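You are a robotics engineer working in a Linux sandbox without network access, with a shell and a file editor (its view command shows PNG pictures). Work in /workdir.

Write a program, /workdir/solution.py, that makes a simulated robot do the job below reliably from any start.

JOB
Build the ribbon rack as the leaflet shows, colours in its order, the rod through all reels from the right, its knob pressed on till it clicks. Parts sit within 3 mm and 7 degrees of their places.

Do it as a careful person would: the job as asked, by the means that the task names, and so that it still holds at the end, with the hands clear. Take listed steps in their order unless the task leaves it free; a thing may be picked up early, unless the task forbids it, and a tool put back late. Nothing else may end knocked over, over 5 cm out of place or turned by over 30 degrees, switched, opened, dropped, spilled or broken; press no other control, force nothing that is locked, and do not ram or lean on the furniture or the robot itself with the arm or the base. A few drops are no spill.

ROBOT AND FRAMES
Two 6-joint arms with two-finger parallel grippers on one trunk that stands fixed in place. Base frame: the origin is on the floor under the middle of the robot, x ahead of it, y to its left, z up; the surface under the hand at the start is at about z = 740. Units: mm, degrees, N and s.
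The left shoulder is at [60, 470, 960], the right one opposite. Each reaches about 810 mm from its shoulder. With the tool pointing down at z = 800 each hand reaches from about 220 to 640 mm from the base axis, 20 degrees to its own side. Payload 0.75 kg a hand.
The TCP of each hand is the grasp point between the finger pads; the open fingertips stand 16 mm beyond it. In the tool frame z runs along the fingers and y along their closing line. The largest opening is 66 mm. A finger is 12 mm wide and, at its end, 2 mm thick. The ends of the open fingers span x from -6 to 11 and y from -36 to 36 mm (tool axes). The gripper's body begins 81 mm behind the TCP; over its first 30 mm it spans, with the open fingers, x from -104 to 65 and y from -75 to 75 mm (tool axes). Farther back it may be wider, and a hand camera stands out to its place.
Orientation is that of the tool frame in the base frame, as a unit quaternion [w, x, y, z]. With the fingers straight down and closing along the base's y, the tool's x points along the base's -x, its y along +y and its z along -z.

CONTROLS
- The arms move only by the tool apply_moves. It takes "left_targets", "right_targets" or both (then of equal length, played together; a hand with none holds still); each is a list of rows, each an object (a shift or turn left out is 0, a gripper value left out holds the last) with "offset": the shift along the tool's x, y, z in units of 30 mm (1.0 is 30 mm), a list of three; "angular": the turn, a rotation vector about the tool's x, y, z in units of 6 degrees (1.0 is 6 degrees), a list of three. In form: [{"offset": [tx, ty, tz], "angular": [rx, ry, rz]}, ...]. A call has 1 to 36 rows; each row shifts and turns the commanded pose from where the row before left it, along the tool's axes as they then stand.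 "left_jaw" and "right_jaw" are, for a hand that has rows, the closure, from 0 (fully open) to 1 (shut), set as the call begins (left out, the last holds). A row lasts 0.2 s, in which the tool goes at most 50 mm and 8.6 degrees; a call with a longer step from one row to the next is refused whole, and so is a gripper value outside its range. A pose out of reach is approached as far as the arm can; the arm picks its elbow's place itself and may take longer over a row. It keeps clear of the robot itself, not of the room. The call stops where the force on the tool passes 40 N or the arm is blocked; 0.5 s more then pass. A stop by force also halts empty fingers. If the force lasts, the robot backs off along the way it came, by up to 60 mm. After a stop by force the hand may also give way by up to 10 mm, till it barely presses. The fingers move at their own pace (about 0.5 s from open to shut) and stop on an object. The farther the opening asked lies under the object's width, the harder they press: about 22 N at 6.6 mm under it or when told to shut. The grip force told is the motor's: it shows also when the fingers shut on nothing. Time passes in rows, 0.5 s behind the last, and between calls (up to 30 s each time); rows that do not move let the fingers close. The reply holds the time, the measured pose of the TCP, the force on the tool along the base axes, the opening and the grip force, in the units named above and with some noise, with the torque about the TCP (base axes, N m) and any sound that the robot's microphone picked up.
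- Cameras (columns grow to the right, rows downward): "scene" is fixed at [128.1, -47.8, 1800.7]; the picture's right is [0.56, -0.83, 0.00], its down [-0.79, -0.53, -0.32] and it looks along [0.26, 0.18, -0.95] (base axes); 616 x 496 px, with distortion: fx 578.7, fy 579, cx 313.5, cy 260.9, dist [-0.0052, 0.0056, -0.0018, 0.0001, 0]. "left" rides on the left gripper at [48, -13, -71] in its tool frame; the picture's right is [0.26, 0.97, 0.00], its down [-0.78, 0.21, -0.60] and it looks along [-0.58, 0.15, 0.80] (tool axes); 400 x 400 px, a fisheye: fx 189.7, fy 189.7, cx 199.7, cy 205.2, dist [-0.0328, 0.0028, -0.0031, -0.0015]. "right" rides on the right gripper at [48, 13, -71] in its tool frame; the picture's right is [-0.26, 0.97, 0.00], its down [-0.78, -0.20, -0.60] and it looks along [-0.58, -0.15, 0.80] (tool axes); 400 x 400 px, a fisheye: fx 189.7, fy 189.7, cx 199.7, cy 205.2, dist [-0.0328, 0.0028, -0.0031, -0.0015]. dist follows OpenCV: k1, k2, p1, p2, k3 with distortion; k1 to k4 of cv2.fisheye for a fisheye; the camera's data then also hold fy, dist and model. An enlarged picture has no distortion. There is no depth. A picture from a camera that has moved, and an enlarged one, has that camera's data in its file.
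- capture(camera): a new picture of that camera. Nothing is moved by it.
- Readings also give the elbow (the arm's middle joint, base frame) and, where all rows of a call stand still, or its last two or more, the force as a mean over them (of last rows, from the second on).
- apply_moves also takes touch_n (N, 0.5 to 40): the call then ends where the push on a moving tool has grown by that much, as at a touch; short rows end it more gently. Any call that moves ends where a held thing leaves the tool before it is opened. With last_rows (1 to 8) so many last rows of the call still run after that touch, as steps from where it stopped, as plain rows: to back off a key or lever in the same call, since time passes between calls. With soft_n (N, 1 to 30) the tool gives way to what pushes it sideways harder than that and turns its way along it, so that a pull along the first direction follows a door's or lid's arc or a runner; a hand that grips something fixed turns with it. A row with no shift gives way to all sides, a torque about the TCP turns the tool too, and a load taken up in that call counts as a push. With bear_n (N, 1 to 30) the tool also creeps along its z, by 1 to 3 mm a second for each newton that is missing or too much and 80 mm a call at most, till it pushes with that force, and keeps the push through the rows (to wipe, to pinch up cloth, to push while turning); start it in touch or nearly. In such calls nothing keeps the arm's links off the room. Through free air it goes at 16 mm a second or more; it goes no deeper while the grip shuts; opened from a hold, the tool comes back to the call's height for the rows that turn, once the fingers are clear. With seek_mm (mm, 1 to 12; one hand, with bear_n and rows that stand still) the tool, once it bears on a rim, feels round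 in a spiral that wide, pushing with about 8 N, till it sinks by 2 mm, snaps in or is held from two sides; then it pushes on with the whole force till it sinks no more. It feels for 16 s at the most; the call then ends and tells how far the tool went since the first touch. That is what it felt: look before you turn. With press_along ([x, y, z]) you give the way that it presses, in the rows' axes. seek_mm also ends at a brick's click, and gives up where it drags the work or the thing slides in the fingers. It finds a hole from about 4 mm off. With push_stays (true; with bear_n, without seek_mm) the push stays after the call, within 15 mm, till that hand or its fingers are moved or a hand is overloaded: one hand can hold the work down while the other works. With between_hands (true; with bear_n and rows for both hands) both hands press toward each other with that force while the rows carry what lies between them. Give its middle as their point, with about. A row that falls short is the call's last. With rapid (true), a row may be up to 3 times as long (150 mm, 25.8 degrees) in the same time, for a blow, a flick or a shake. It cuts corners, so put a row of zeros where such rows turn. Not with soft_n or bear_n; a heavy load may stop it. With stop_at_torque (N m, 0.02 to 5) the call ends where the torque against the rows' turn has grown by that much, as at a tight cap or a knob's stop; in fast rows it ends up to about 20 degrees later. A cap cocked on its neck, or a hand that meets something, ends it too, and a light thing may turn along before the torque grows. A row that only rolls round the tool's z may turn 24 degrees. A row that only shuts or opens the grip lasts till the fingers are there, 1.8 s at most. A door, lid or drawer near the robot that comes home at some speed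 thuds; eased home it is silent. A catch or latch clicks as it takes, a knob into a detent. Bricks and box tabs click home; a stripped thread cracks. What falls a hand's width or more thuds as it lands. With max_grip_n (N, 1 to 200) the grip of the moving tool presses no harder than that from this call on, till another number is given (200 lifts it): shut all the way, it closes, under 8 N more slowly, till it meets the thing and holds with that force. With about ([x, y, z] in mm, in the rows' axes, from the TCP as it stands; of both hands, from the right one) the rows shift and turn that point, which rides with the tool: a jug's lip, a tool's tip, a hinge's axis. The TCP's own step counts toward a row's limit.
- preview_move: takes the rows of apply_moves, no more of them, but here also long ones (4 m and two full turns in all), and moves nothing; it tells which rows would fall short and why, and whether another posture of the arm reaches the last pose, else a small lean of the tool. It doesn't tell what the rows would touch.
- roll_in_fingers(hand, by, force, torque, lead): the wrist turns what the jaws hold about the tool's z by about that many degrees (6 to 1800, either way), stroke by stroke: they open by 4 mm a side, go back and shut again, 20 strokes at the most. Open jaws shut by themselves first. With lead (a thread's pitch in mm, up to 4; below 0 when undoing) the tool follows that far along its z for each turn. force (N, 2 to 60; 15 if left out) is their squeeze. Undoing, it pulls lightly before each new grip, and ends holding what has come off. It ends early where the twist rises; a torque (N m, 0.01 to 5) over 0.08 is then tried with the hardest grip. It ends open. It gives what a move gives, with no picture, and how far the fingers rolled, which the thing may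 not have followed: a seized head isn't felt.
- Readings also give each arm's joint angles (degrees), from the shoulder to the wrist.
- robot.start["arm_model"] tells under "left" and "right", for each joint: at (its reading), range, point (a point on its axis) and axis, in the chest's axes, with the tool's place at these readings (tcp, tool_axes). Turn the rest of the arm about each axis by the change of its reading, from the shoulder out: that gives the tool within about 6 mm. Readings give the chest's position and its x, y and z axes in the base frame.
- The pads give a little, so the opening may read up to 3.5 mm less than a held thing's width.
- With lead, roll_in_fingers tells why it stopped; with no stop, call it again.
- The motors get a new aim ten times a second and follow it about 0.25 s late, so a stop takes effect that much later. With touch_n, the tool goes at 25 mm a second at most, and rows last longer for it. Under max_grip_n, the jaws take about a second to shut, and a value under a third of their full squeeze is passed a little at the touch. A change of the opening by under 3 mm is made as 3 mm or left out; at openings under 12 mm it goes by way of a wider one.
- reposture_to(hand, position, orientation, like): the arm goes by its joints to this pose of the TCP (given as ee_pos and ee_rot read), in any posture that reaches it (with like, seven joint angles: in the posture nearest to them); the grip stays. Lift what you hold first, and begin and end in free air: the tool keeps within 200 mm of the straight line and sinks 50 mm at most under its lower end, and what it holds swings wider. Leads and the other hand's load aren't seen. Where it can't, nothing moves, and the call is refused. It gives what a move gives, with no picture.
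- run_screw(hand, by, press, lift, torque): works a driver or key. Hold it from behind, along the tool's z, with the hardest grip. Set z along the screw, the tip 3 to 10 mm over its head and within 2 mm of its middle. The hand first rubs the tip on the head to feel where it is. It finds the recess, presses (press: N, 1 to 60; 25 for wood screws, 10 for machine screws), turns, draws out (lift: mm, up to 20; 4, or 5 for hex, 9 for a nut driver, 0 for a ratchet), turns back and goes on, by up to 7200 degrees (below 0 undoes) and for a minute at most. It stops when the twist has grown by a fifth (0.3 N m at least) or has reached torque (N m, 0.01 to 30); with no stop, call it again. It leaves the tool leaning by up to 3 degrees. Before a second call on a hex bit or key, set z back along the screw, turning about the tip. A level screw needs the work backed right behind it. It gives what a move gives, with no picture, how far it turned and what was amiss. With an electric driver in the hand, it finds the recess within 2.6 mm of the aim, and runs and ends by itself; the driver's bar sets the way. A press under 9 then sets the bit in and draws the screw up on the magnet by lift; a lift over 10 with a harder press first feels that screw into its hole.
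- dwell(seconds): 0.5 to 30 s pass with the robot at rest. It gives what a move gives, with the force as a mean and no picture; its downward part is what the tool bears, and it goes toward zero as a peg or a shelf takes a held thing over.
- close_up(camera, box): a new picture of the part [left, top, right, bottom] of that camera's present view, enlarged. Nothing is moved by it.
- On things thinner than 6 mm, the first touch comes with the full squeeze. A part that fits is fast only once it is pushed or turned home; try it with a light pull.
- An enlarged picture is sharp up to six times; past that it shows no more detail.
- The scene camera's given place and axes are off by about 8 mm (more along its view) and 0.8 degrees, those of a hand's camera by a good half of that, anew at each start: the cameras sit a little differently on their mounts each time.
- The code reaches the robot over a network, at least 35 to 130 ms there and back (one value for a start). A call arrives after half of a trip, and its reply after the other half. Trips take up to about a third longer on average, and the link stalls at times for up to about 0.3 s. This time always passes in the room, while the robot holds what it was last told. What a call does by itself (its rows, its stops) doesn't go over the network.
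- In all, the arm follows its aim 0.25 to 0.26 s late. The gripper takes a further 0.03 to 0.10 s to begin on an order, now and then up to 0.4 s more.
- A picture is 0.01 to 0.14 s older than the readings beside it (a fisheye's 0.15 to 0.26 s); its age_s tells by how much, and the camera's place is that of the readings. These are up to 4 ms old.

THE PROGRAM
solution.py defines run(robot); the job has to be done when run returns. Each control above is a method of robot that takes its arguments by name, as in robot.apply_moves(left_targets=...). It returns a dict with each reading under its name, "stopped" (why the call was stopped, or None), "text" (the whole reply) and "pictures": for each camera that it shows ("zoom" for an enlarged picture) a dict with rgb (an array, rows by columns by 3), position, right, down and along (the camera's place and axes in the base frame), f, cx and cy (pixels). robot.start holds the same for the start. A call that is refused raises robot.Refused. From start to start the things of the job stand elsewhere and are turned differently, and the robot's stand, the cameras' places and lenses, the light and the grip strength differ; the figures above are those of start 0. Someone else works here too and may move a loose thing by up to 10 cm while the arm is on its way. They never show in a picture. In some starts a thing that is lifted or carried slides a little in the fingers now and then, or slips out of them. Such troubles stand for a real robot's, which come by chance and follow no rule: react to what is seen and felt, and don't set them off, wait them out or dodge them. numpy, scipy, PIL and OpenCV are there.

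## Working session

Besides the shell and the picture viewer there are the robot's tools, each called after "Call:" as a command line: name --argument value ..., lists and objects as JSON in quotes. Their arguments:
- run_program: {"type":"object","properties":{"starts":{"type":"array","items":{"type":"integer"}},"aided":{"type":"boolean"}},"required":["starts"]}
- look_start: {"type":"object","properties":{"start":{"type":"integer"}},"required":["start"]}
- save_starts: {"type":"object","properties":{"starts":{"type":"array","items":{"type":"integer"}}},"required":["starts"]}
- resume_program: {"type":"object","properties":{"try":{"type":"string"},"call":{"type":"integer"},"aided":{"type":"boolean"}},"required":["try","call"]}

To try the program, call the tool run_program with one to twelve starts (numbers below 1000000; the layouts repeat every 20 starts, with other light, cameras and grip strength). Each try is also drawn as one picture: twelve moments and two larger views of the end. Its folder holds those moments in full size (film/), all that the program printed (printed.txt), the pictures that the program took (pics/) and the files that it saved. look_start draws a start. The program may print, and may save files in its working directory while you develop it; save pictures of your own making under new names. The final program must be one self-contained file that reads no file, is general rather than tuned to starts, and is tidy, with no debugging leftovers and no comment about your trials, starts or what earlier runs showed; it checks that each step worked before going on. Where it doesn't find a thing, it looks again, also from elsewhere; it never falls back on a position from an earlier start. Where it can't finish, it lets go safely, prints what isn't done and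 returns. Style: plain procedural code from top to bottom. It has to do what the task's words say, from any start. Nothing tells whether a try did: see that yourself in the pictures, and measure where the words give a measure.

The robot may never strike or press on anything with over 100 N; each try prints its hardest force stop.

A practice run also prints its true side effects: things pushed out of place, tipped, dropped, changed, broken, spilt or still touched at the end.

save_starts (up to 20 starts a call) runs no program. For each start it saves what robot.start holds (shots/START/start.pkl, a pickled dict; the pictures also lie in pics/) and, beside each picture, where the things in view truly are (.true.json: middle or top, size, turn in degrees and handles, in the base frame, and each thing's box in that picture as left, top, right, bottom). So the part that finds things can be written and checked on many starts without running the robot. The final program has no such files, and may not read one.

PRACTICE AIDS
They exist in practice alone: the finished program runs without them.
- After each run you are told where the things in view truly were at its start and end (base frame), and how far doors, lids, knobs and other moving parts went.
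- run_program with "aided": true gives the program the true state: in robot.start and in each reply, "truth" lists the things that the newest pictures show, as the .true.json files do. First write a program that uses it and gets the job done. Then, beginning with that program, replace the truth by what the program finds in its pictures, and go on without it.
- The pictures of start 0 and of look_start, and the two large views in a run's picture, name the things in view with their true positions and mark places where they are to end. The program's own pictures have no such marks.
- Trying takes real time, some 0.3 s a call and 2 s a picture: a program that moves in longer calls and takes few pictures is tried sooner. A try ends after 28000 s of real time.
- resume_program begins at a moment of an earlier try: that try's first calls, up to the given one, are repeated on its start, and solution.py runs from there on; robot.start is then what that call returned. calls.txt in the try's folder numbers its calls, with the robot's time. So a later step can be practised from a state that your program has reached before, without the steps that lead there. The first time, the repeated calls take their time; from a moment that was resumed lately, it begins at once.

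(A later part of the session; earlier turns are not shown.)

```bash
cd /workdir/dev; cat src/site.py src/main.py src/debug.py
```

```text
# ---------------------------------------------------------------- a place to build in

# The poses that a hand has to reach over the rack, each with others that would do instead.
RACK_WORK = [("left", [grip_at((x, 0, 120), 90, tilt) for tilt in (33, 45)]) for x in END_X]
RACK_WORK += [("left", [shift(x, ROD_Y, 122) @ turn(EX, roll) @ grip_at((0, 0, 0), 0, tilt) for roll in (15, 30)])
              for x, tilt in ((62, 15), (0, 10), (-62, 0))]
RACK_WORK += [("right", [shift(x, ROD_Y, 65) @ turn(EX, roll) @ grip_at((0, 0, 0), 180, 25) for roll in (0, -20)]) for x in (95, 300)]
RACK_WORK += [("left", [grip_at((-110, ROD_Y, 80), 180, -50)]), ("right", [grip_at((0, NOTCH_Y, 120), 180, 20)])]


def leeway(hand, T):
    """How many mm a hand has to spare at a pose, in its reach and before the robot itself."""
    room = room_at(hand, T)
    return room if room < 0 else min(room, 3 * gap(gripper(T, 42), ROBOT, 20) - 30)


def flat_pose(x, y, yaw):
    return shift(x, y, TABLE) @ turn(EZ, yaw)


def choose_site(w):
    """A pose for the base where both hands can work on it, clear of the small parts if that can be had."""
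    now = where(w, "base")
    grid = np.array([(now[0, 3], now[1, 3], yaw_of(now))] + [
        (x, y, yaw) for x in range(270, 500, 10) for y in range(-140, 150, 10) for yaw in range(-135, -65, 5)])
    c, s = np.cos(np.radians(grid[:, 2:])), np.sin(np.radians(grid[:, 2:]))

    def placed(points):
        points = np.asarray(points, float)
        return np.stack([grid[:, :1] + c * points[:, 0] - s * points[:, 1],
                         grid[:, 1:2] + s * points[:, 0] + c * points[:, 1], TABLE + points[:, 2] + 0 * c], axis=2)

    def distance(name, xs, ys):
        points = apply(where(w, name), body_of(name)["skin"][::3])
        dx, dy = points[:, 0] - grid[:, :1], points[:, 1] - grid[:, 1:2]
        x, y = c * dx + s * dy, c * dy - s * dx
        return np.maximum(np.maximum(xs[0] - x, x - xs[1]), np.maximum(ys[0] - y, y - ys[1])).min(axis=1)

    def least(rooms):
        return np.min([np.max([np.minimum(room, most) for room, most in zip(ways, (28, 9))], axis=0) for ways in rooms], axis=0)

    room = least([ARM_REACH - np.linalg.norm(placed([apply(T, -HAND * EZ) for T in poses]) - SHOULDER[hand], axis=2).T
                  for hand, poses in RACK_WORK])
    free = np.min([distance(name, (-100, 100), (-58, 58)) for name in ("stand", "cradle", "rest", "rod", "leaflet")], axis=0)
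    loose = {name: distance(name, (-100, 100), (-58, 58)) < 20 for name in ("knob", "bar")}
    inside = map_at(w["table"], placed(level_frame((-100, 100), (-58, 58), 0))).min(axis=1)
    lever = np.abs((grid[:, :2] - SHOULDER["left"][:2]) * np.hstack([s, -c])).sum(axis=1)
    score = 0.5 * np.minimum(free, 30) - 5 * np.maximum(14 - free, 0) - 10 * loose["knob"] - 14 * loose["bar"]
    score -= 30 * (inside == 0) + 0.15 * np.maximum(lever - 480, 0) + 0.01 * np.linalg.norm(grid[:, :2] - now[:2, 3], axis=1)
    score[0] += 10 + 10 * loose["knob"][0] + 14 * loose["bar"][0]
    worth, best = lambda room: room - 3 * np.maximum(9 - room, 0), (-np.inf, 0)
    for k in np.argsort(-score - worth(room)):
        if score[k] + worth(room[k]) < best[0]:
            break
        left = least([[leeway(hand, flat_pose(*grid[k]) @ T) for T in poses] for hand, poses in RACK_WORK])
        best = max(best, (score[k] + worth(left), k))
    return flat_pose(*grid[best[1]])


def remaining(T, site):
    return np.linalg.norm(T[:2, 3] - site[:2, 3]) + abs(wrap(yaw_of(T) - yaw_of(site)))


def base_way(w, hand, grip, site, others):
    """The poses through which a grip slides the base as near to its site as it can."""
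    now = where(w, "base")
    start, end = np.array([*now[:2, 3], yaw_of(now)]), np.array([*site[:2, 3], yaw_of(site)])
    end[2] = start[2] + wrap(end[2] - start[2])
    spins = (0, -360 * np.sign(end[2] - start[2])) if abs(end[2] - start[2]) > 120 else (0,)
    asides = sorted(((dx, dy) for dx in (0, -30, 30, -60, 60) for dy in (0, -35, 35, -70, -105)), key=np.linalg.norm)
    ways = [[end]] + [[(*end[:2] + aside, start[2]), (*end[:2] + aside, end[2] + spin), end + (0, 0, spin)]
                      for aside in asides for spin in spins]
    near, best = min(gap([(BODIES["base"], T)], others, 13) - 1 for T in (now, site)), [now]
    for way in ways:
        stops, poses = np.array([start] + way), []
        for a, b in zip(stops, stops[1:]):
            n = int(max(np.linalg.norm(b[:2] - a[:2]) / 10, abs(b[2] - a[2]) / 5)) + 1
            poses += [flat_pose(*(a + (b - a) * k / n)) for k in range(1, n + 1)]
        for k, T in enumerate(poses):
            if room_at(hand, T @ grip) < 4 or gap([(BODIES["base"], T)] + gripper(T @ grip, 42), others, 13) < near:
                break
            if remaining(T, site) < remaining(best[-1], site):
                best = poses[:k + 1]
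        if remaining(best[-1], site) < 1:
            break
    return best


def plan_base_move(w, site, but=()):
    """How far from the site the base is left, the hand, its grip across a pair of ribs, and the way."""
    now, others, plans = where(w, "base"), standing(w, ("base",) + but), []
    for x in (0, 31, -31, 62, -62):
        for tilt in (10, 20, 0, -10, 30, -20, 38, -30):
            for hand in SIDE:
                for yaw in (0, 180):
                    height = BASE_TOP + 5.2 * abs(np.sin(np.radians(tilt)))
                    grip = shift(x, ROD_Y, height) @ tool_turn(yaw, tilt) @ shift(-PINCH[0], 0, -16)
                    if min(room_at(hand, raised(now @ grip, z)) for z in (0, 45)) > 8 and gap(gripper(now @ grip, 58), others) > 10:
                        poses = base_way(w, hand, grip, site, others)
                        plans.append((remaining(poses[-1], site), hand, grip, poses))
                        if plans[-1][0] < 1:
                            return plans[-1]
        if len(plans) > 5:
            break
    return min(plans, key=lambda plan: plan[0], default=(np.inf, None, None, None))


def slide_base(w, hand, grip, poses):
    """The base is too heavy to be carried far out, so the hand only takes some of its weight."""
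    grasp(w, hand, "base", raised(grip, -0.5), (3, 2, 1))
    grip = inv(w["value"]["base"])
    follow(w, hand, [raised(T, 8) @ grip for T in [where(w, "base")] + poses + poses[-1:]])
    check_grip(w, hand)
    move(w, hand, [poses[-1] @ grip], 30)
    release(w, hand)
    T = where(w, "base")
    T = flat_pose(*T[:2, 3], yaw_of(T))
    hang(w, "base", None, T, upright_spread(T, 4, 0.3, 0.1, 3))
    move(w, hand, [lifted(hand, where(w, hand), 70)], 100, 66)
    expect(w, hand, corners_of(w, "base"), ["base"], 0.12)


def lay_base(w):
    """Brings the base to where both hands reach it, with its front towards the robot."""
    for _ in range(10):
        site = choose_site(w)
        far = remaining(where(w, "base"), site)
        if far < 9:
            return
        left, hand, grip, poses = plan_base_move(w, site)
        if left > max(far / 3, 10):
            left, hand, grip, poses = plan_base_move(w, site, ("knob", "bar"))
        if left > far - 5:
            print("No hand can bring the base to a better place.")
            return
        swept = [(BODIES["base"], T) for T in poses[::3] + [poses[-1], site]]
        in_way = [name for name in SEAT if w["parent"][name] in SIDE]
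        in_way += [name for name in ("knob", "bar") if gap([(body_of(name), where(w, name))], swept) < 10]
        if in_way:
            shift_part(w, in_way[0], swept)
        elif ready(w, hand):
            slide_base(w, hand, grip, poses)
    raise Trouble("the base did not get to its place")


# ---------------------------------------------------------------- the job

def back_off(w, hand):
    """Frees a hand from whatever it was doing when a step failed."""
    anchor(w, hand)
    check_grip(w, hand)
    name = held(w, hand)
    if name == "base":
        release(w, hand)
        lost(w, name)
    elif name == "rod" and threaded(w):
        if rod_tip(w)[0] > -88:
            pull_rod(w)
        else:
            release(w, hand, "base")
    elif name == "knob" and np.linalg.norm((between(w, "base", name) - SEAT[name])[:3, 3]) < 20:
        move(w, hand, [carrying(w, hand, where(w, name) @ shift(-22))], 20)
    if where(w, hand)[2, 3] < TABLE + 140:
        goal = drawn_in(hand, above(where(w, hand), 50))
        move(w, hand, [goal if room_at(hand, goal) > 0 else lifted(hand, where(w, hand), 50)], 40,
             None if held(w, hand) else opening(w, hand) + 10)


def regroup(w):
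    """Backs both hands off and finds what is lost. A base that is still empty may be put right again."""
    for hand in SIDE:
        back_off(w, hand)
    while w["lost"]:
        find(w, w["lost"][0])
        w["lost"].pop(0)
    if "table" in w and "base" not in w["parent"].values():
        lay_base(w)


def lay_aside(w, hand):
    if held(w, hand):
        put_down(w, hand, plan_shift(w, held(w, hand), standing(w), lambda T: True)[3])


STEPS = ([("finding the parts", survey), ("laying the base", lay_base)]
         + [("setting in the " + name, seat_plate, name) for name in ("end 1", "end 0", *("divider %d" % k for k in range(4)))]
         + [("setting in the " + name, seat_reel, name) for name in REELS]
         + [("threading the rod", thread_rod, "rod"), ("pressing the knob on", press_knob, "knob"),
            ("centring the rod", centre_rod), ("laying the bar", lay_bar, "bar"), ("taking the hands away", stand_clear)])


def carry_out(w, what, step, *names):
    """Does a step, and begins it again after a trouble. Tells whether it got done."""
    for attempt in range(8):
        try:
            if attempt or not w["aim"]:
                regroup(w)
            step(w, *names)
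            return True
        except (Trouble, w["robot"].Refused) as trouble:
            print("Trouble while %s: %s" % (what, trouble))
    return False


def run(robot):
    w, steps = new_world(robot), list(STEPS)
    while steps and carry_out(w, *steps[0]):
        steps.pop(0)
    if not steps:
        print("The rack is built.")
        return
    for hand in SIDE:
        for action in (back_off, lay_aside, park):
            try:
                action(w, hand)
            except (Trouble, robot.Refused) as trouble:
                print("Trouble while letting go:", trouble)
    print("Not done: " + ", ".join(step[0] for step in steps) + ".")


# ======== DEV ONLY
import pickle, time as _time
from PIL import Image as _Image
np.set_printoptions(precision=2,suppress=True,linewidth=200)
_LOG=open('log.txt','w'); _N=[0]; _CALLS=[]; _SHOT={}; _QUIET=[0]
def dbg(*a):
    print('[%d]'%_N[0],*a,file=_LOG,flush=True)
class _Wrap:
    def __init__(s,r): s._r=r; s.start=r.start; s.Refused=r.Refused
    def __getattr__(s,n):
        def f(**k):
            try: r=getattr(s._r,n)(**k)
            except s.Refused as e:
                dbg('REFUSED',n,e); _CALLS.append((n,k,str(e))); raise
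            _N[0]+=1
            _CALLS.append((n,k,{a:({c:{x:y for x,y in p.items() if x!='rgb'} for c,p in b.items()} if a=='pictures' else b) for a,b in r.items()}))
            if r.get('stopped'): dbg('STOPPED',r['stopped'])
            extra=[] if 'truth' in r and not 'heard' in r['text'] else [l[:200] for l in r['text'].split('\n') if 'click' in l or not l.startswith(('time','left','right','chest','stopped')) and 'of its own' not in l and l!='taken']
            if extra: dbg('TEXT',extra)
            return r
        return f
def _draw(w,camera,view,name,fit,shape=None):
    key=id(view)
    if key not in _SHOT:
        _SHOT.clear()
        _SHOT[key]=(view,'ov_%04d_%s.jpg'%(_N[0],camera[0]),cv2.resize(view['rgb'],None,fx=1.5,fy=1.5,interpolation=cv2.INTER_CUBIC),[])
    _,fn,im,names=_SHOT[key]
    shape=shape or (finger_shape(opening(w,name)) if name in SIDE else shape_of(name))
    col=[(0,255,0),(0,255,255),(255,255,0),(255,0,255)][len(names)%4]; names.append(name)
    pts=visible_edges(view,shape,fit['pose'],screens(w,camera,name))[0]
    for u in project(view,apply(fit['pose'],pts)) if len(pts) else []:
        cv2.circle(im,(int(((u[0]+.5)*1.5-.5)*16),int(((u[1]+.5)*1.5-.5)*16)),11,col,-1,cv2.LINE_AA,4)
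    cv2.putText(im,'%d %s %.2f'%(_N[0],name,fit['match']),(4,14*len(names)),0,.45,col,1,cv2.LINE_AA)
    _Image.fromarray(im).save(fn,quality=88)
_match=match
def match(w,camera,view,name,*a,**k):
    t=_time.time()
    fit=_match(w,camera,view,name,*a,**k)
    if fit is None: dbg('  match',camera,name,None)
    else:
        dbg('  match',camera,name,'n',fit['count'],'m %.2f odd %.1f'%(fit['match'],fit['odd']),'chg',fit['change']*[1,1,1,57.3,57.3,57.3],'sd',np.sqrt(np.diag(np.linalg.inv(np.linalg.inv(fit['spread'])+fit['info'])))*[1,1,1,57.3,57.3,57.3],'%.1fs'%(_time.time()-t))
        if not _QUIET[0]:
            _draw(w,camera,view,name,fit,*a[:1])
    return fit
_best_pose=best_pose; _observe=observe
def best_pose(*a,**k):
    _QUIET[0]=1
    try: return _best_pose(*a,**k)
    finally: _QUIET[0]=0
def observe(*a,**k):
    _QUIET[0]=0
    return _observe(*a,**k)
_likely=likely_poses
def likely_poses(*a):
    t=_time.time(); r=_likely(*a); dbg('  likely',len(a[4]),[(round(float(s),2),T[:3,3].round().tolist(),round(yaw_of(T))) for s,T in sorted(r,key=lambda o:-o[0])[:3]],'%.1fs'%(_time.time()-t)); return r
_find=find
def find(w,name,*a,**k):
    dbg('FIND',name); r=_find(w,name,*a,**k); T=where(w,name); dbg('FOUND',name,r[0],T[:3,3].round(1),'yaw %.1f'%yaw_of(T),'up',T[2,:3]); return r
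_settle=settle
def settle(w,hand,goal,frame,limits,point=PINCH,*a,**k):
    n=_N[0]; o0=miss(w,hand,goal,point); R=frame[:3,:3].T
    ok=_settle(w,hand,goal,frame,limits,point,*a,**k); o=miss(w,hand,goal,point)
    dbg('  settle',hand,ok,_N[0]-n,'from',R@o0[0],R@np.degrees(o0[1]),'to',R@o[0],R@np.degrees(o[1]))
    return ok
_travel=travel
def travel(w,hand,goal,*a,**k):
    t=_time.time(); _travel(w,hand,goal,*a,**k); o=miss(w,hand,goal,PINCH)
    dbg('  travel',hand,'at',where(w,hand)[:3,3].round(1),'miss',o[0],np.degrees(o[1]),'room %.0f'%room_at(hand,goal),'w',opening(w,hand),'%.1fs'%(_time.time()-t))
_set_jaw=set_jaw
def set_jaw(w,hand,width):
    _set_jaw(w,hand,width); dbg('  jaw',hand,width,opening(w,hand),w['reply'][hand+'_grip_force'])
_DEG=np.array([1,1,1,57.3,57.3,57.3])
_see_work=see_work
def see_work(w,hand,*a,**k):
    _see_work(w,hand,*a,**k); n=held(w,hand); dbg('  WORK',n,six(inv(SEAT[n])@between(w,'base',n))*_DEG)
_check_seat=check_seat
def check_seat(w,hand,name,*a,**k):
    r=_check_seat(w,hand,name,*a,**k); dbg('  SEAT',name,six(r)*_DEG); return r
_move=move
def move(w,hand,goals,*a,**k):
    _move(w,hand,goals,*a,**k); o=miss(w,hand,goals[-1],PINCH)
    dbg('  move',hand,'at',where(w,hand)[:3,3].round(1),'miss',o[0],np.degrees(o[1]),'F',w['reply'][hand+'_force'],'w',opening(w,hand))
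_squeeze=squeeze
def squeeze(w,pushes,bias):
    r=_squeeze(w,pushes,bias); dbg('  press %.0f'%np.linalg.norm(pushes['left'][1]),r,'knob',(between(w,'base','knob')-SEAT['knob'])[:3,3],'rod',(between(w,'base','rod')-SEAT['rod'])[:3,3],w['reply']['left_mean force'],w['reply']['right_mean force']); return r
_centre_rod=centre_rod
def centre_rod(w):
    _centre_rod(w); dbg('  CENTRED',{n:round(float((between(w,'base',n)-SEAT[n])[0,3]),1) for n in list(SEAT)[:13]})
def save_world(w):
    pickle.dump({k:v for k,v in w.items() if k not in ('robot','reply')},open('w_%d.pkl'%_N[0],'wb'))
def load_world(robot):
    """resume: /workdir/dev/resume.txt lists run folders; the one whose saved time fits is taken"""
    import glob
    best=None
    for line in open('/workdir/dev/resume.txt').read().split('\n'):
        if line.strip():
            run,n=line.split(); w=pickle.load(open('/workdir/runs/%s/w_%s.pkl'%(run,n),'rb'))
            d=sum(np.linalg.norm(w['read'][h][:3,3]-robot.start[h+'_ee_pos']) for h in SIDE)
            if best is None or d<best[0]: best=(d,w,int(n),run)
    d,w,n,run=best; _N[0]=n; w['robot']=robot; take_reply(w,robot.start); dbg('RESUMED',run,n,d)
    return w
_print=print
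def print(*a,**k):
    if 'file' in k: return _print(*a,**k)
    dbg('PRINT',*a); _print('[%d]'%_N[0],*[str(x)[:130] for x in a])
def _stepwrap(d,f):
    def g(w,*a):
        dbg('STEP',d); w['todo']=d; save_world(w); return f(w,*a)
    return g
STEPS[:]=[(d,_stepwrap(d,globals()[f.__name__]),*a) for d,f,*a in STEPS]
_regroup=regroup
def regroup(w):
    dbg('REGROUP'); save_world(w); _regroup(w)
_easiest=easiest
def easiest(hand,name,T,grip,others):
    return _easiest(hand,name,T,grip,others)
_grasp=grasp
def grasp(w,hand,name,grip,limits=(1.5,1.2,1.5),twin=np.eye(4)):
    T=where(w,name)@twin@grip
    dbg('GRASP',hand,name,'ease %.1f'%ease(hand,T,span(name,grip)[1],standing(w,(name,))),'z',T[:3,2],'y',T[:3,1]); _grasp(w,hand,name,grip,limits,twin)
_plan_shift=plan_shift
def plan_shift(w,name,*a):
    t=_time.time(); r=_plan_shift(w,name,*a); dbg('SHIFT',name,r[0],'to',r[3][:3,3],'up',r[3][2,:3],'tool z',(r[3]@r[1])[:3,2],'%.1fs'%(_time.time()-t)); return r
_choose_site=choose_site
def choose_site(w):
    r=_choose_site(w); T=where(w,'base'); dbg('SITE',(r[:2,3],yaw_of(r)),'now',T[:2,3],yaw_of(T)); return r
import os as _os, json as _json
_CFG=_json.load(open('/workdir/dev/inject.json')) if _os.path.exists('/workdir/dev/inject.json') else {}
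_RNG=[None]; _DROPS={}; _INTRAVEL=[0]; _ROBOT=[None]
_travel2=travel
def travel(w,hand,goal,*a,**k):
    _INTRAVEL[0]=1
    try: return _travel2(w,hand,goal,*a,**k)
    finally: _INTRAVEL[0]=0
_follow=follow
def follow(w,hand,poses,width=None):
    n=held(w,hand)
    if _INTRAVEL[0] and n in SEAT and _DROPS.get(n,0)<_CFG.get('most',1) and _RNG[0].random()<_CFG.get(kind_of(n),0):
        _DROPS[n]=_DROPS.get(n,0)+1; k=int(_RNG[0].integers(1,min(len(poses),_CFG.get('rows',14))+1))
        dbg('INJECT',n,'row',k,'of',len(poses)); _print('[%d] INJECT'%_N[0],n)
        _follow(w,hand,poses[:k]); _follow(w,hand,poses[k-1:k+2],min(66,opening(w,hand)+20)); _set_jaw(w,hand,0); anchor(w,hand)
        raise Trouble('injected drop')
    return _follow(w,hand,poses,width)
def _truth(kind=None):
    r=_ROBOT[0]
    return r.capture(camera='scene').get('truth') if 'truth' in r.start else None
_NAMES={'end':'rack end','divider':'rack divider','rod':'reel rod','knob':'rod knob','bar':'guide bar','base':'ribbon rack base'}
def _true_of(w,name,tr):
    key=_NAMES.get(kind_of(name)) or (RIBBONS[int(name[-1])]+' satin reel' if name in REELS else name)
    c=middle_of(w,name); ts=sorted((t for t in tr if key in t['name']),key=lambda t:np.linalg.norm(t['centre']-c))
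    return (np.round(c-ts[0]['centre'],1),ts[0]['centre'],ts[0]['yaw'],ts[0]['tilt']) if ts else None
_find2=find
def find(w,name):
    again=name in w['value'] and name in SEAT
    try: return _find2(w,name)
    finally:
        if again and 'truth' in _ROBOT[0].start: dbg('  TRUE',name,_true_of(w,name,_ROBOT[0]._r_capture()))
def _judge(tr):
    b=[t for t in tr if t['name']=='ribbon rack base'][0]; B=inv(shift(*b['centre'][:2],TABLE)@turn(EZ,b['yaw']))
    P={n:[apply(B,t['centre']) for t in tr if k in t['name']] for n in SEAT for k in [_NAMES.get(kind_of(n)) or RIBBONS[int(n[-1])]+' satin']}
    out={}
    for n in SEAT:
        goal=apply(SEAT[n],body_of(n)['centre']); out[n]=min((p-goal for p in P[n]),key=np.linalg.norm,default=np.full(3,99.))
    worst=max(out,key=lambda n:np.linalg.norm(out[n]))
    dbg('JUDGE',{n:v.round(1).tolist() for n,v in out.items()})
    _print('worst',worst,out[worst].round(1),'x:',' '.join('%.1f'%out[n][0] for n in SEAT))
_run=run
def run(robot):
    r=_Wrap(robot); _ROBOT[0]=r; r._r_capture=lambda: r.capture(camera='scene')['truth']
    dbg('CWD',_os.getcwd(),robot.start['left_ee_pos'])
    def _same(k):
        ts=_json.load(open('/workdir/shots/%d/pics/000_scene.true.json'%k))['things']
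        return sum(t['name']==u['name'] and np.linalg.norm(np.subtract(t['centre'],u['centre']))<2 for t in ts for u in robot.start['truth'])>2
    if 'truth' not in robot.start or (_CFG.get('only') and not any(_same(k) for k in _CFG['only'])): _CFG.clear()
    _RNG[0]=np.random.default_rng([int(abs(x)*10) for x in robot.start['left_ee_pos']]+[int(robot.start['pictures']['scene']['rgb'].sum()),_CFG.get('seed',0)])
    try:
        _run(r)
        if 'truth' in robot.start: _judge(r._r_capture())
    except Exception:
        import traceback; dbg(traceback.format_exc()); _print('CRASH',traceback.format_exc()[-300:])
    finally:
        import resource; u=resource.getrusage(resource.RUSAGE_SELF)
        dbg('END'); _print('calls',_N[0],'cpu %.0f rss %.0f'%(u.ru_utime+u.ru_stime,u.ru_maxrss/1024)); pickle.dump(dict(start=robot.start,calls=_CALLS),open('calls.pkl','wb'))
```

```bash
cd /workdir/dev; cat src/steps.py
```

```text
# ---------------------------------------------------------------- putting the parts in

def in_rack(w, hand, T):
    """The tool pose at which the part in a hand has the pose T in the rack."""
    return carrying(w, hand, where(w, "base") @ T)


def take(w, name, goals, limits=(1.5, 1.2, 1.5)):
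    """Lifts a part with the grip that suits it best where it lies and in one of its poses in the rack.
    A part that lies awkwardly is turned first."""
    hand, grips = fitting_grips(name)
    if held(w, hand) == name and min(np.linalg.norm(six(w["value"][name] @ grip) * np.repeat([1, 40], 3)) for grip in grips) < 20:
        return
    for _ in range(4):
        if w["parent"][name] not in SIDE:
            ready(w, hand)
            others, options = standing(w, (name,)), []
            for k, grip in enumerate(grips):
                taking, twin = easiest(hand, name, where(w, name), grip, others)
                placing = max(ease(hand, where(w, "base") @ T @ grip, span(name, grip)[1], others) for T in goals)
                if taking > (-10 if w["parent"][name] else 2):
                    options.append((min(taking, placing) - 0.05 * k, grip, twin))
            if options:
                _, grip, twin = max(options, key=lambda option: option[0])
                anchor(w, hand)
                grasp(w, hand, name, grip, limits, twin)
                move(w, hand, [raised(where(w, hand), 30)], 40)
                check_grip(w, hand)
                return
        shift_part(w, name)
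    raise Trouble("the %s hand cannot get at the %s" % (hand, name))


def rolled(w, hand, seat, approach):
    """The seat of the round part in a hand, rolled so that the hand comes from above, as far as it
    has room there and where it approaches from."""
    def worth(T):
        _, back, down = (T @ inv(w["value"][held(w, hand)]))[:3, 2] * [1, 1, -1]
        room = min(leeway(hand, in_rack(w, hand, U)) for U in (T, shift(*approach) @ T))
        return min(room, 15) - 20 * abs(np.arctan2(back, down))

    return max((seat @ turn(EX, a) for a in range(-180, 180, 4)), key=worth)


def see_work(w, hand, corners, names=(), camera=None):
    """Looks at a part of the rack, and at how the part in the hand stands to it."""
    check_grip(w, hand)
    name, camera = held(w, hand), camera or hand
    view = snap(w, camera, apply(where(w, "base"), corners))
    if not observe(w, camera, view, "base"):
        raise lost(w, "base")
    see_held(w, camera, view, name)
    for other in names:
        observe(w, camera, view, other)


def line_up(w, hand, T, point, limits, degrees=1.2):
    """Brings a point of the part in a hand to where it is when the part has the pose T in the rack."""
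    return settle(w, hand, in_rack(w, hand, T), where(w, "base"), limits, apply(w["value"][held(w, hand)], point), degrees)


def check_seat(w, hand, name, spread, corners):
    """Looks at a part that was let go, and returns how it stands to its seat."""
    jostle(w, "base")
    hang(w, name, "base", w["value"][name], spread)
    expect(w, hand, apply(where(w, "base"), corners), ["base", name])
    return inv(SEAT[name]) @ w["value"][name]


def seat_plate(w, name):
    """Sets an end or a divider in its slot: the front corner goes in first and finds the slot's end."""
    hand, seat = "left", SEAT[name]
    half, lean = (46, 4) if kind_of(name) == "end" else (30, 6)
    corner, foot = -half * EY, np.array([-half * EY, half * EY])
    region = box_corners(seat[0, 3] + np.array([-45, 45]), (-58, 50), (0, 75))

    def leaning(back, depth, degrees=lean):
        return seat @ shift(0, back - half, BASE_TOP - SLOT_FLOOR - depth) @ turn(EX, degrees) @ shift(y=half)

    take(w, name, [leaning(3, 0)], (2, 1, 2))
    travel(w, hand, in_rack(w, hand, leaning(3, -30)))
    for _ in range(4):
        see_work(w, hand, region)
        move(w, hand, [in_rack(w, hand, leaning(3, -6))], 40)
        see_work(w, hand, region)
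        line_up(w, hand, leaning(3, -5), corner, (0.6, 1.5, 3))
        move(w, hand, [in_rack(w, hand, T) for T in (
            leaning(3, 5), leaning(-1.5, 5.5), leaning(-1, 8, 0), leaning(0, 11.5, 0))], 20)
        jostle(w, "base")
        loosen(w, name, 3 * slip_of(w, name))
        see_work(w, hand, region)
        if apply(between(w, "base", name), foot)[:, 2].max() < SLOT_FLOOR + 4.5:
            break
        move(w, hand, [raised(where(w, hand), 25)], 40)
    else:
        raise Trouble("the %s does not go into its slot" % name)
    release(w, hand, "base")
    move(w, hand, [raised(where(w, hand), 40), drawn_in(hand, where(w, "base") @ shift(20, 0, 45) @ between(w, "base", hand))])
    w["value"][name] = seat
    off = check_seat(w, hand, name, spread_of([0.3, 0.7, 2], [3, 1.5, 0.4]), region)
    if apply(off, foot)[:, 2].max() > 2.5:
        raise Trouble("the %s is not down in its slot" % name)


def seat_reel(w, name):
    """Lowers a reel, held across its width, between its two plates."""
    hand, seat = "left", SEAT[name]
    x = seat[0, 3]
    plates = [n for n in SEAT if kind_of(n) in ("end", "divider") and abs(SEAT[n][0, 3] - x) < 20]
    region = box_corners((x - 45, x + 45), (-58, 58), (0, 110))
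    take(w, name, [seat @ turn(EX, a) for a in range(-20, 21, 10)], (1.5, 1, 1.5))
    seat = rolled(w, hand, seat, (0, 0, 85))
    travel(w, hand, in_rack(w, hand, raised(seat, 85)))
    for _ in range(4):
        see_work(w, hand, region, plates)
        move(w, hand, [in_rack(w, hand, raised(seat, 70))], 40)
        see_work(w, hand, region, plates)
        faces = [apply(w["value"][n], [body_of(n)["half"][0] * np.sign(x - SEAT[n][0, 3]), 0, 73])[0] for n in plates]
        midway = shift(np.mean(faces) - x) @ seat
        line_up(w, hand, raised(midway, 69), -29 * seat[2, :3], (0.6, 2, 4))
        move(w, hand, [in_rack(w, hand, raised(midway, 50))], 25)
        see_work(w, hand, region)
        if between(w, "base", name)[2, 3] < REEL_Z + 55:
            break
        move(w, hand, [raised(where(w, hand), 22)], 40)
    else:
        raise Trouble("the %s does not go between its plates" % name)
    move(w, hand, [in_rack(w, hand, raised(seat, 25))], 30)
    move(w, hand, [in_rack(w, hand, raised(seat, -0.5))], 30)
    release(w, hand, "base")
    move(w, hand, [where(w, hand) @ shift(z=-15), lifted(hand, where(w, hand) @ shift(z=-15), 45)])
    w["value"][name] = SEAT[name]
    off = check_seat(w, hand, name, spread_of([1, 1.5, 2], [0.01, 1.5, 1.5]), region)
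    if np.any(np.array([abs(off[0, 3]), abs(off[1, 3]), off[2, 3]]) > (4, 3, 3)):
        raise Trouble("the %s does not sit on its ribs" % name)


def rattle(w):
    """Allows for the rack having been touched: the ends lean in their slots, and the base slides."""
    jostle(w, "base")
    for name in ("end 0", "end 1"):
        loosen(w, name, spread_of([0.2, 0.2, 0.1], [0.05, 2, 0.1]))


ROD_TIP = -ROD_LENGTH * EX


def rod_tip(w):
    return apply(between(w, "base", "rod"), ROD_TIP)


def threaded(w):
    """Whether the rod's tip is in the rack or through it."""
    x, y, z = rod_tip(w)
    return -125 < x < 92 and np.hypot(y - ROD_Y, z - ROD_Z) < 14 and between(w, "base", "rod")[0, 0] > 0.9


def hold_rod(w):
    """Takes hold of the head of the rod, which is in the rack."""
    if held(w, "right") != "rod":
        ready(w, "right")
        grip = GRIPS["rod"][0]
        grasp(w, "right", "rod", grip, twin=easiest("right", "rod", where(w, "rod"), grip, standing(w, ("rod",)))[1])


def pull_rod(w):
    """Draws the rod straight out of the rack."""
    hold_rod(w)
    move(w, "right", [carrying(w, "right", where(w, "rod") @ shift(112 - rod_tip(w)[0]))], 25)
    jostle(w, "base", 6, 2)


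def draw_rod(w, mm):
    """Moves the rod, which is in the rack, to the right."""
    base = where(w, "base")
    settle(w, "right", pose(mm * base[:3, 0]) @ where(w, "right"), base, (0.5, 3, 3), degrees=3, tries=5)


def thread_rod(w, name):
    """Holds the rod by its head and feeds it through the rack from the right, a bay at a time."""
    hand = "right"
    if threaded(w):
        pull_rod(w)
    take(w, name, [SEAT[name] @ turn(EX, a) for a in (0, 15, -15)])
    seat = rolled(w, hand, SEAT[name], (215, 0, 10))

    def tip_at(x, dy=0.0, dz=0.0):
        return shift(x + ROD_LENGTH - seat[0, 3], dy, dz) @ seat

    def see_tip():
        rattle(w)
        see_work(w, hand, box_corners((0, rod_tip(w)[0] + 150), (-58, 58), (0, 84)), ["end 1"], "left")

    travel(w, hand, in_rack(w, hand, tip_at(115, 0, 10)))
    base = where(w, "base")
    mouth, entering = apply(base, (95, ROD_Y, ROD_Z)), gripper(in_rack(w, hand, tip_at(65)), 42)
    watch(w, "left", mouth, base[:3, :3] @ [-0.3, -0.1, -1], entering)
    see_tip()
    move(w, hand, [in_rack(w, hand, tip_at(93))], 30)
    see_tip()
    watch(w, "left", mouth, base[:3, :3] @ [-0.3, 1, -0.5], entering)
    for aside in ((0, 0), (0, 0), (2, 2), (-2, -2), (-2, 2), (2, -2)):
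        see_tip()
        line_up(w, hand, tip_at(91, *aside), ROD_TIP, (3, 1, 1), 0.8)
        move(w, hand, [in_rack(w, hand, tip_at(72, aside[0], aside[1] + 1))], 20)
        see_tip()
        if rod_tip(w)[0] < 78:
            break
        move(w, hand, [in_rack(w, hand, tip_at(93))], 30)
    else:
        raise Trouble("the rod does not find the first hole")
    watch(w, "left", apply(base, (-95, ROD_Y, ROD_Z)), base[:3, :3] @ [0.3, 1, -0.7])
    expect(w, "left", corners_of(w, "base"), ["base"])
    drift = np.zeros(2)
    for x in (56, 31, 0, -31, -62, -100):
        for aside in ((0, 0.5), (0, 2.5), (2, 1), (-2, 1), (0, -2)):
            move(w, hand, [in_rack(w, hand, tip_at(x, *(aside - drift)))], 20)
            jostle(w, "base", 3, 1)
            expect(w, "left", corners_of(w, "base"), ["base"])
            if rod_tip(w)[0] < x + 7:
                drift += 0.7 * ((between(w, "base", name) - seat)[1:3, 3] - aside)
                break
            move(w, hand, [in_rack(w, hand, tip_at(rod_tip(w)[0] + 10))], 20)
        else:
            raise Trouble("the rod does not get through")
    for _ in range(4):
        rattle(w)
        loosen(w, name, spread_of([1.5, 0.3, 0.3], 0.1))
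        see_work(w, hand, box_corners((-110, -30), (-58, 58), (0, 84)), ["end 0"], "left")
        short = (between(w, "base", name) - seat)[0, 3]
        if short < 1.5:
            return
        draw_rod(w, -0.5 - short)
    raise Trouble("the rod is not home")


STIFFNESS = np.array([1.35, 4.3, 4.1, 1.15, 2.1, 0.2])
MOST_LEAD = np.radians(7.1)


def squeeze(w, pushes, bias):
    """One step of pressing: each hand is kept at a pose and leads it by as much as its force takes.
    Tells whether the arms could press harder."""
    aims, spare = {}, True
    for hand, (goal, force) in pushes.items():
        q = reading_for(w, hand, goal)
        T, points, axes = chain(hand, q)
        lead = np.radians(np.cross(axes, apply(T, PINCH) - points) @ force / 1000 / STIFFNESS)
        bias[hand] = bias[hand] + 0.5 * (q - w["joints"][hand])
        share = min(1, MOST_LEAD / np.abs(lead + bias[hand] + q - w["joints"][hand]).max())
        aims[hand] = [q + lead_of(hand, q)[0] + share * lead + bias[hand]] * 3
        spare = spare and share > 0.85
    try:
        command(w, aims)
    except Trouble:
        return False
    return spare


def press_knob(w, name):
    """Sets the knob on the rod's tip and presses it home against the right hand, which holds the rod's head."""
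    hand = "left"
    region = box_corners((-130, -30), (-58, 58), (0, 84))
    if w["parent"][name] == "rod":
        return
    take(w, name, [SEAT[name] @ R for R in ROLLS])
    hold_rod(w)
    seat = rolled(w, hand, SEAT[name], (-35, 0, 15))
    travel(w, hand, in_rack(w, hand, shift(-35, 0, 15) @ seat))
    for x in (-26, -19):
        see_work(w, hand, region, ["end 0", "rod"])
        move(w, hand, [in_rack(w, hand, shift(x) @ seat)], 30)
    see_work(w, hand, region, ["end 0", "rod"])
    line_up(w, hand, shift(-19) @ seat, 10 * EX, (2.5, 0.9, 0.9))
    move(w, hand, [in_rack(w, hand, shift(-2) @ seat)], 15)
    rattle(w)
    see_work(w, hand, region, ["end 0"])
    axis, holding = where(w, "base")[:3, 0], where(w, "right")
    bias, w["clicked"] = {h: np.zeros(6) for h in SIDE}, False
    for force in range(2, 29, 2):
        along = between(w, "base", name)[0, 3] - seat[0, 3]
        pushes = {hand: (in_rack(w, hand, shift(along) @ seat), force * axis), "right": (holding, -force * axis)}
        if not squeeze(w, pushes, bias) or w["clicked"]:
            break
    if w["clicked"]:
        hang(w, name, "rod", inv(SEAT["rod"]) @ SEAT[name], spread_of([0.2, 0.5, 0.5], [0.01, 1, 1]))
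    command(w, {h: led(w, h, [w["joints"][h]] * 3) for h in SIDE})
    if held(w, hand):
        raise Trouble("the knob does not click home")
    set_jaw(w, hand, SPANS[name][1])
    move(w, hand, [where(w, hand) @ shift(z=-30)])


def offsets_along_rod(w):
    """Looks how far the knob and each of the reels are to the right of their places."""
    jostle(w, "base", 2, 0.7)
    rattle(w)
    for name in REELS:
        hang(w, name, "base", SEAT[name], spread_of([2, 0.7, 0.7], [0.01, 1.5, 1.5]))
    loosen(w, "rod", spread_of([1, 0.3, 0.3], 0.2))
    region = apply(where(w, "base"), box_corners((-110, 100), (-58, 58), (0, 84)))
    if not all(look(w, "left", region, ["base", "end 0", "knob", "end 1"] + REELS)[:3]):
        raise Trouble("the camera does not show the knob on the rack")
    return np.array([(between(w, "base", name) - SEAT[name])[0, 3] for name in ["knob"] + REELS])


def centre_rod(w):
    """The rod drags the reels and tips the plates. It is run to the left stop, where all lie the same
    way, and then drawn back to the middle."""
    hold_rod(w)
    base = where(w, "base")
    watch(w, "left", apply(base, (-30, ROD_Y, ROD_Z)), base[:3, :3] @ [0.1, 1, -1.5])
    draw_rod(w, min(-0.6, -3.8 - offsets_along_rod(w)[0]))
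    for _ in range(4):
        off = offsets_along_rod(w).mean()
        if abs(off) < 0.7:
            break
        draw_rod(w, -0.9 * off)
    release(w, "right", "base")
    move(w, "right", [where(w, "right") @ shift(z=-30)])
    if abs(offsets_along_rod(w).mean()) > 1.6:
        raise Trouble("the rod does not rest in the middle")


def lay_bar(w, name):
    """Lays the guide bar in the notches of the two ends."""
    hand = "right"
    region = box_corners((-100, 100), (-58, 20), (0, 100))
    seats = [SEAT[name] @ F for F in FLIPS]

    def see_bar():
        for camera in ("right", "left"):
            see_work(w, hand, region, ["end 0", "end 1"], camera)

    take(w, name, seats, (3, 1.2, 1.5))
    seat = max(seats, key=lambda T: room_at(hand, in_rack(w, hand, T)))
    travel(w, hand, in_rack(w, hand, raised(seat, 35)))
    base = where(w, "base")
    watch(w, "left", apply(base, (-70, NOTCH_Y, 75)), base[:3, :3] @ [0.2, 1, -0.6], gripper(in_rack(w, hand, seat), 25), (170, 200))
    for _ in range(4):
        see_bar()
        move(w, hand, [in_rack(w, hand, raised(seat, 18))], 30)
        see_bar()
        line_up(w, hand, raised(seat, 18), np.zeros(3), (0.8, 0.7, 3), 0.8)
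        move(w, hand, [in_rack(w, hand, raised(seat, -1))], 20)
        see_bar()
        if apply(between(w, "base", name), [80 * EX, -80 * EX])[:, 2].max() < seat[2, 3] + 4:
            break
        move(w, hand, [raised(where(w, hand), 25)], 40)
    else:
        raise Trouble("the bar does not go into its notches")
    release(w, hand, "base")
    move(w, hand, [lifted(hand, where(w, hand), 50)])
    w["value"][name] = seat
    off = check_seat(w, "left", name, spread_of([2, 1, 2], [1, 1, 0.5]), region)
    if abs(off[0, 3]) > 2.2 or apply(off, [80 * EX, -80 * EX])[:, 2].max() > 3:
        raise Trouble("the bar does not lie in its place")
```

```bash
cd /workdir/runs; for s in 23 31 20; do echo == $s; grep -E "STEP|PRINT|FOUND|TRUE|INJECT|SITE|SHIFT" 026_start$s/log.txt | cut -c1-170 | head -60; done
```

```text
== 23
[2] STEP finding the parts
[7] FOUND leaflet scene [677.5 -16.1 745.3] yaw -80.0 up [-0.02  0.03  1.  ]
[15] FOUND base left [496.2 -11.6 740. ] yaw -16.4 up [-0. -0.  1.]
[19] FOUND stand scene [522.4 307.6 740. ] yaw -72.5 up [-0.  0.  1.]
[22] FOUND cradle scene [331.1 376.1 740. ] yaw 90.1 up [ 0. -0.  1.]
[35] FOUND rest right [ 301.5 -257.8  739.9] yaw 84.1 up [-0.  0.  1.]
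[41] FOUND bar left [ 448.2 -255.5  745.8] yaw -73.8 up [-0.  0.  1.]
[45] FOUND knob scene [261.   98.8 750. ] yaw -13.3 up [ 1. -0. -0.]
[46] STEP laying the base
[46] SITE (array([450.,  30.]), np.float64(-100.0)) now [504.35   8.1 ] -11.944758671077038
[47] PRINT Trouble while laying the base: the left camera does not show the fingers
[49] SITE (array([450.,  30.]), np.float64(-100.0)) now [504.35   8.1 ] -11.944758671077038
[50] PRINT Trouble while laying the base: the left camera does not show the fingers
[52] SITE (array([450.,  30.]), np.float64(-100.0)) now [504.35   8.1 ] -11.944758671077038
[53] PRINT Trouble while laying the base: the left camera does not show the fingers
[55] SITE (array([450.,  30.]), np.float64(-100.0)) now [504.35   8.1 ] -11.944758671077038
[56] PRINT Trouble while laying the base: the left camera does not show the fingers
[58] SITE (array([450.,  30.]), np.float64(-100.0)) now [504.35   8.1 ] -11.944758671077038
[68] SITE (array([450.,  30.]), np.float64(-100.0)) now [496.41  10.53] -12.133884767466041
[73] PRINT Trouble while laying the base: the base is not where it was
[85] FOUND base left [496.4   9.7 740. ] yaw -12.5 up [0. 0. 1.]
[85] SITE (array([450.,  30.]), np.float64(-100.0)) now [496.36   9.74] -12.465126404426007
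[96] PRINT Trouble while laying the base: the base is not where it was
[108] FOUND base left [495.2  10.2 740. ] yaw -12.4 up [0. 0. 1.]
[108] SITE (array([450.,  30.]), np.float64(-100.0)) now [495.2   10.17] -12.376928664523337
[113] PRINT Trouble while laying the base: the base is not where it was
[124] FOUND base left [495.2   8.9 740. ] yaw -12.5 up [0. 0. 1.]
[124] SITE (array([450.,  30.]), np.float64(-100.0)) now [495.24   8.93] -12.465903417174392
[129] PRINT Trouble while laying the base: the base is not where it was
[133] PRINT Not done: laying the base, setting in the end 1, setting in the end 0, setting in the divider 0, setting in the divider 1, setting in the divider 2, setting i
== 31
[2] STEP finding the parts
[7] FOUND leaflet scene [622.2 -57.6 741. ] yaw -96.5 up [-0. -0.  1.]
[10] FOUND base scene [ 445.4 -293.4  740. ] yaw -85.7 up [-0. -0.  1.]
[13] FOUND stand scene [448.4  99.4 739.9] yaw -104.5 up [-0. -0.  1.]
[16] FOUND cradle scene [255.4 173.1 740. ] yaw 79.6 up [-0.  0.  1.]
[19] FOUND rest scene [ 239.7 -424.2  740. ] yaw -95.5 up [-0. -0.  1.]
[22] FOUND bar scene [ 306.1 -159.9  745.8] yaw 75.8 up [-0. -0.  1.]
[25] FOUND knob scene [ 229.9 -114.9  749.4] yaw -55.0 up [-1.  0.  0.]
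[26] STEP laying the base
[26] SITE (array([330.,  70.]), np.float64(-100.0)) now [ 445.72 -292.52] -85.66659746730036
[26] SHIFT knob left to [400.  320.  749.5] up [-1.  0.  0.] tool z [-0.61  0.   -0.79] 18.9s
[38] PRINT Trouble while laying the base: the knob is not where it was
[61] FOUND knob scene [ 231.1 -111.   749.3] yaw -112.7 up [-1. -0.  0.]
[62]   TRUE knob (array([ -4.9, -16. ,  -0.4]), [236.0, -95.0, 750.0], 141.0, 0)
[62] SITE (array([330.,  60.]), np.float64(-100.0)) now [ 446.18 -289.69] -86.01699629860647
[62] SHIFT knob left to [400.  320.  749.5] up [-1.  0.  0.] tool z [-0.61  0.   -0.79] 9.9s
[77] SITE (array([ 270., -110.]), np.float64(-115.0)) now [ 445.88 -289.01] -86.20223374186703
[77] SHIFT bar right to [ 600.  -360.   745.8] up [0. 0. 1.] tool z [ 0.15  0.09 -0.98] 4.7s
[95] SITE (array([ 270., -110.]), np.float64(-115.0)) now [ 446.3  -288.86] -86.16231632199334
[106] SITE (array([ 268.44, -111.47]), np.float64(-115.18441676057313)) now [ 268.44 -111.47] -115.18441676057313
[106] STEP laying the base
[106] SITE (array([ 268.44, -111.47]), np.float64(-115.18441676057313)) now [ 268.44 -111.47] -115.18441676057313
[106] STEP setting in the end 1
[116] PRINT Trouble while setting in the end 1: the base is not where it was
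[123] FOUND base scene [ 261.5 -111.   739.9] yaw -115.0 up [-0. -0.  1.]
[123] SITE (array([ 270., -110.]), np.float64(-115.0)) now [ 261.53 -110.98] -115.01157380611474
[123] STEP setting in the end 1
[127] PRINT Trouble while setting in the end 1: the base is not where it was
[134] FOUND base scene [ 261.7 -109.8  740. ] yaw -115.1 up [-0. -0.  1.]
[134] SITE (array([ 270., -110.]), np.float64(-115.0)) now [ 261.65 -109.82] -115.14274991985816
[134] STEP setting in the end 1
[138] PRINT Trouble while setting in the end 1: the base is not where it was
[145] FOUND base scene [ 261.6 -109.3  740. ] yaw -115.2 up [-0. -0.  1.]
[145] SITE (array([ 270., -110.]), np.float64(-115.0)) now [ 261.62 -109.28] -115.22706430556129
[145] STEP setting in the end 1
[149] PRINT Trouble while setting in the end 1: the base is not where it was
[156] FOUND base scene [ 261.6 -108.8  740. ] yaw -115.3 up [-0. -0.  1.]
[156] SITE (array([ 270., -110.]), np.float64(-115.0)) now [ 261.6  -108.84] -115.30998475608656
[156] STEP setting in the end 1
[160] PRINT Trouble while setting in the end 1: the base is not where it was
[167] FOUND base scene [ 261.7 -108.6  740. ] yaw -115.3 up [-0. -0.  1.]
[167] SITE (array([ 270., -110.]), np.float64(-115.0)) now [ 261.65 -108.56] -115.32725050491132
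[167] STEP setting in the end 1
[171] PRINT Trouble while setting in the end 1: the base is not where it was
[178] FOUND base scene [ 261.7 -108.4  740. ] yaw -115.4 up [-0. -0.  1.]
[178] SITE (array([ 270., -110.]), np.float64(-115.0)) now [ 261.66 -108.37] -115.36449573411127
[178] STEP setting in the end 1
[182] PRINT Trouble while setting in the end 1: the base is not where it was
[189] FOUND base scene [ 261.7 -108.2  740. ] yaw -115.4 up [-0. -0.  1.]
[189] SITE (array([ 270., -110.]), np.float64(-115.0)) now [ 261.66 -108.2 ] -115.39324648738767
[189] STEP setting in the end 1
[193] PRINT Trouble while setting in the end 1: the base is not where it was
[195] SHIFT end 1 left to [ 280. -180.  740.] up [0. 0. 1.] tool z [-0.   -0.65 -0.76] 2.9s
[210] PRINT Trouble while letting go: the end 1 is not where it was
[212] PRINT Not done: setting in the end 1, setting in the end 0, setting in the divider 0, setting in the divider 1, setting in the divider 2, setting in the divider 3, 
== 20
[2] STEP finding the parts
[7] FOUND leaflet scene [614.9   1.5 740.2] yaw -95.4 up [-0.    0.01  1.  ]
[10] FOUND base scene [446.3  14.9 740. ] yaw 163.4 up [-0.  0.  1.]
[13] FOUND stand scene [452.9 383.4 739.9] yaw -81.9 up [-0.  0.  1.]
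[16] FOUND cradle scene [305.6 308.6 740.1] yaw -98.5 up [0. 0. 1.]
[19] FOUND rest scene [ 348.5 -301.9  740. ] yaw -60.6 up [ 0. -0.  1.]
[22] FOUND bar scene [ 458.7 -140.3  733.4] yaw 172.5 up [0.   0.12 0.99]
[25] FOUND knob scene [293.8 113.8 749.4] yaw -88.9 up [-1. -0.  0.]
[26] STEP laying the base
[26] SITE (array([450.,  30.]), np.float64(-100.0)) now [447.51  13.81] 163.49037694041849
[35] SITE (array([450.,  30.]), np.float64(-100.0)) now [448.55  15.4 ] 163.39526011841994
[45] SITE (array([450.,  30.]), np.float64(-100.0)) now [446.53  17.3 ] 163.74954831376192
[55] SITE (array([426.78,  51.78]), np.float64(-100.74125471192622)) now [426.78  51.78] -100.74125471192622
[55] STEP setting in the end 1
[73] STEP setting in the end 0
[91] STEP setting in the divider 0
[98] INJECT divider 0 row 4 of 16
[102] PRINT Trouble while setting in the divider 0: injected drop
[103] PRINT Trouble while setting in the divider 0: the divider 0 has slipped out of the fingers
[122] FOUND divider 0 left [455.1 330.  746. ] yaw -81.6 up [0. 0. 1.]
[123]   TRUE divider 0 (array([ 1.9, -4. , -0.4]), [453.0, 334.0, 783.0], -81.0, 0)
[123] STEP setting in the divider 0
[159] STEP setting in the divider 1
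[191] STEP setting in the divider 2
[198] INJECT divider 2 row 12 of 21
[202] PRINT Trouble while setting in the divider 2: injected drop
[203] PRINT Trouble while setting in the divider 2: the divider 2 has slipped out of the fingers
[213] FOUND divider 2 scene [446.6 178.2 770. ] yaw -93.7 up [-0. -1.  0.]
[214]   TRUE divider 2 (array([ 0.1, -4.1,  0. ]), [483.0, 180.0, 770.0], -93.0, 90)
[214] STEP setting in the divider 2
[214] SHIFT divider 2 left to [600.   283.45 770.  ] up [0. 1. 0.] tool z [ 0.    0.26 -0.97] 2.6s
[257] STEP setting in the divider 3
[279] STEP setting in the reel 0
[286] INJECT reel 0 row 2 of 13
[290] PRINT Trouble while setting in the reel 0: injected drop
[291] PRINT Trouble while setting in the reel 0: the reel 0 has slipped out of the fingers
[302] FOUND reel 0 scene [291.8 261.7 777.5] yaw -98.0 up [0. 0. 1.]
[303]   TRUE reel 0 (array([-1.2, -3.3, -1.5]), [293.0, 265.0, 779.0], 172.0, 90)
[303] STEP setting in the reel 0
[321] STEP setting in the reel 1
[340] STEP setting in the reel 2
[358] STEP setting in the reel 3
[366] INJECT reel 3 row 12 of 18
[370] PRINT Trouble while setting in the reel 3: injected drop
[371] PRINT Trouble while setting in the reel 3: the reel 3 has slipped out of the fingers
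[381] FOUND reel 3 scene [398.9 178.9 762.2] yaw 80.0 up [0.92 0.06 0.38]
[382]   TRUE reel 3 (array([-1.1, -3.1,  0.2]), [400.0, 182.0, 762.0], -61.0, 23)
[382] STEP setting in the reel 3
[382] SHIFT reel 3 left to [580. 320. 769.] up [0. 0. 1.] tool z [ 0.43  0.75 -0.5 ] 17.0s
[429] STEP setting in the reel 4
[448] STEP threading the rod
[498] PRINT Trouble while threading the rod: the rod does not get through
[502] STEP threading the rod
[502] INJECT rod row 3 of 5
[506] PRINT Trouble while threading the rod: injected drop
[508] PRINT Trouble while threading the rod: the rod has slipped out of the fingers
[520] FOUND rod scene [ 395.  -206.8  751.6] yaw -95.1 up [-0.03 -0.01  1.  ]
[521]   TRUE rod (array([-1.7, -3. , -1.7]), [404.0, -121.0, 756.0], -86.0, 88)
[521] STEP threading the rod
[581] PRINT Trouble while threading the rod: the camera does not show the rod in the fingers
```

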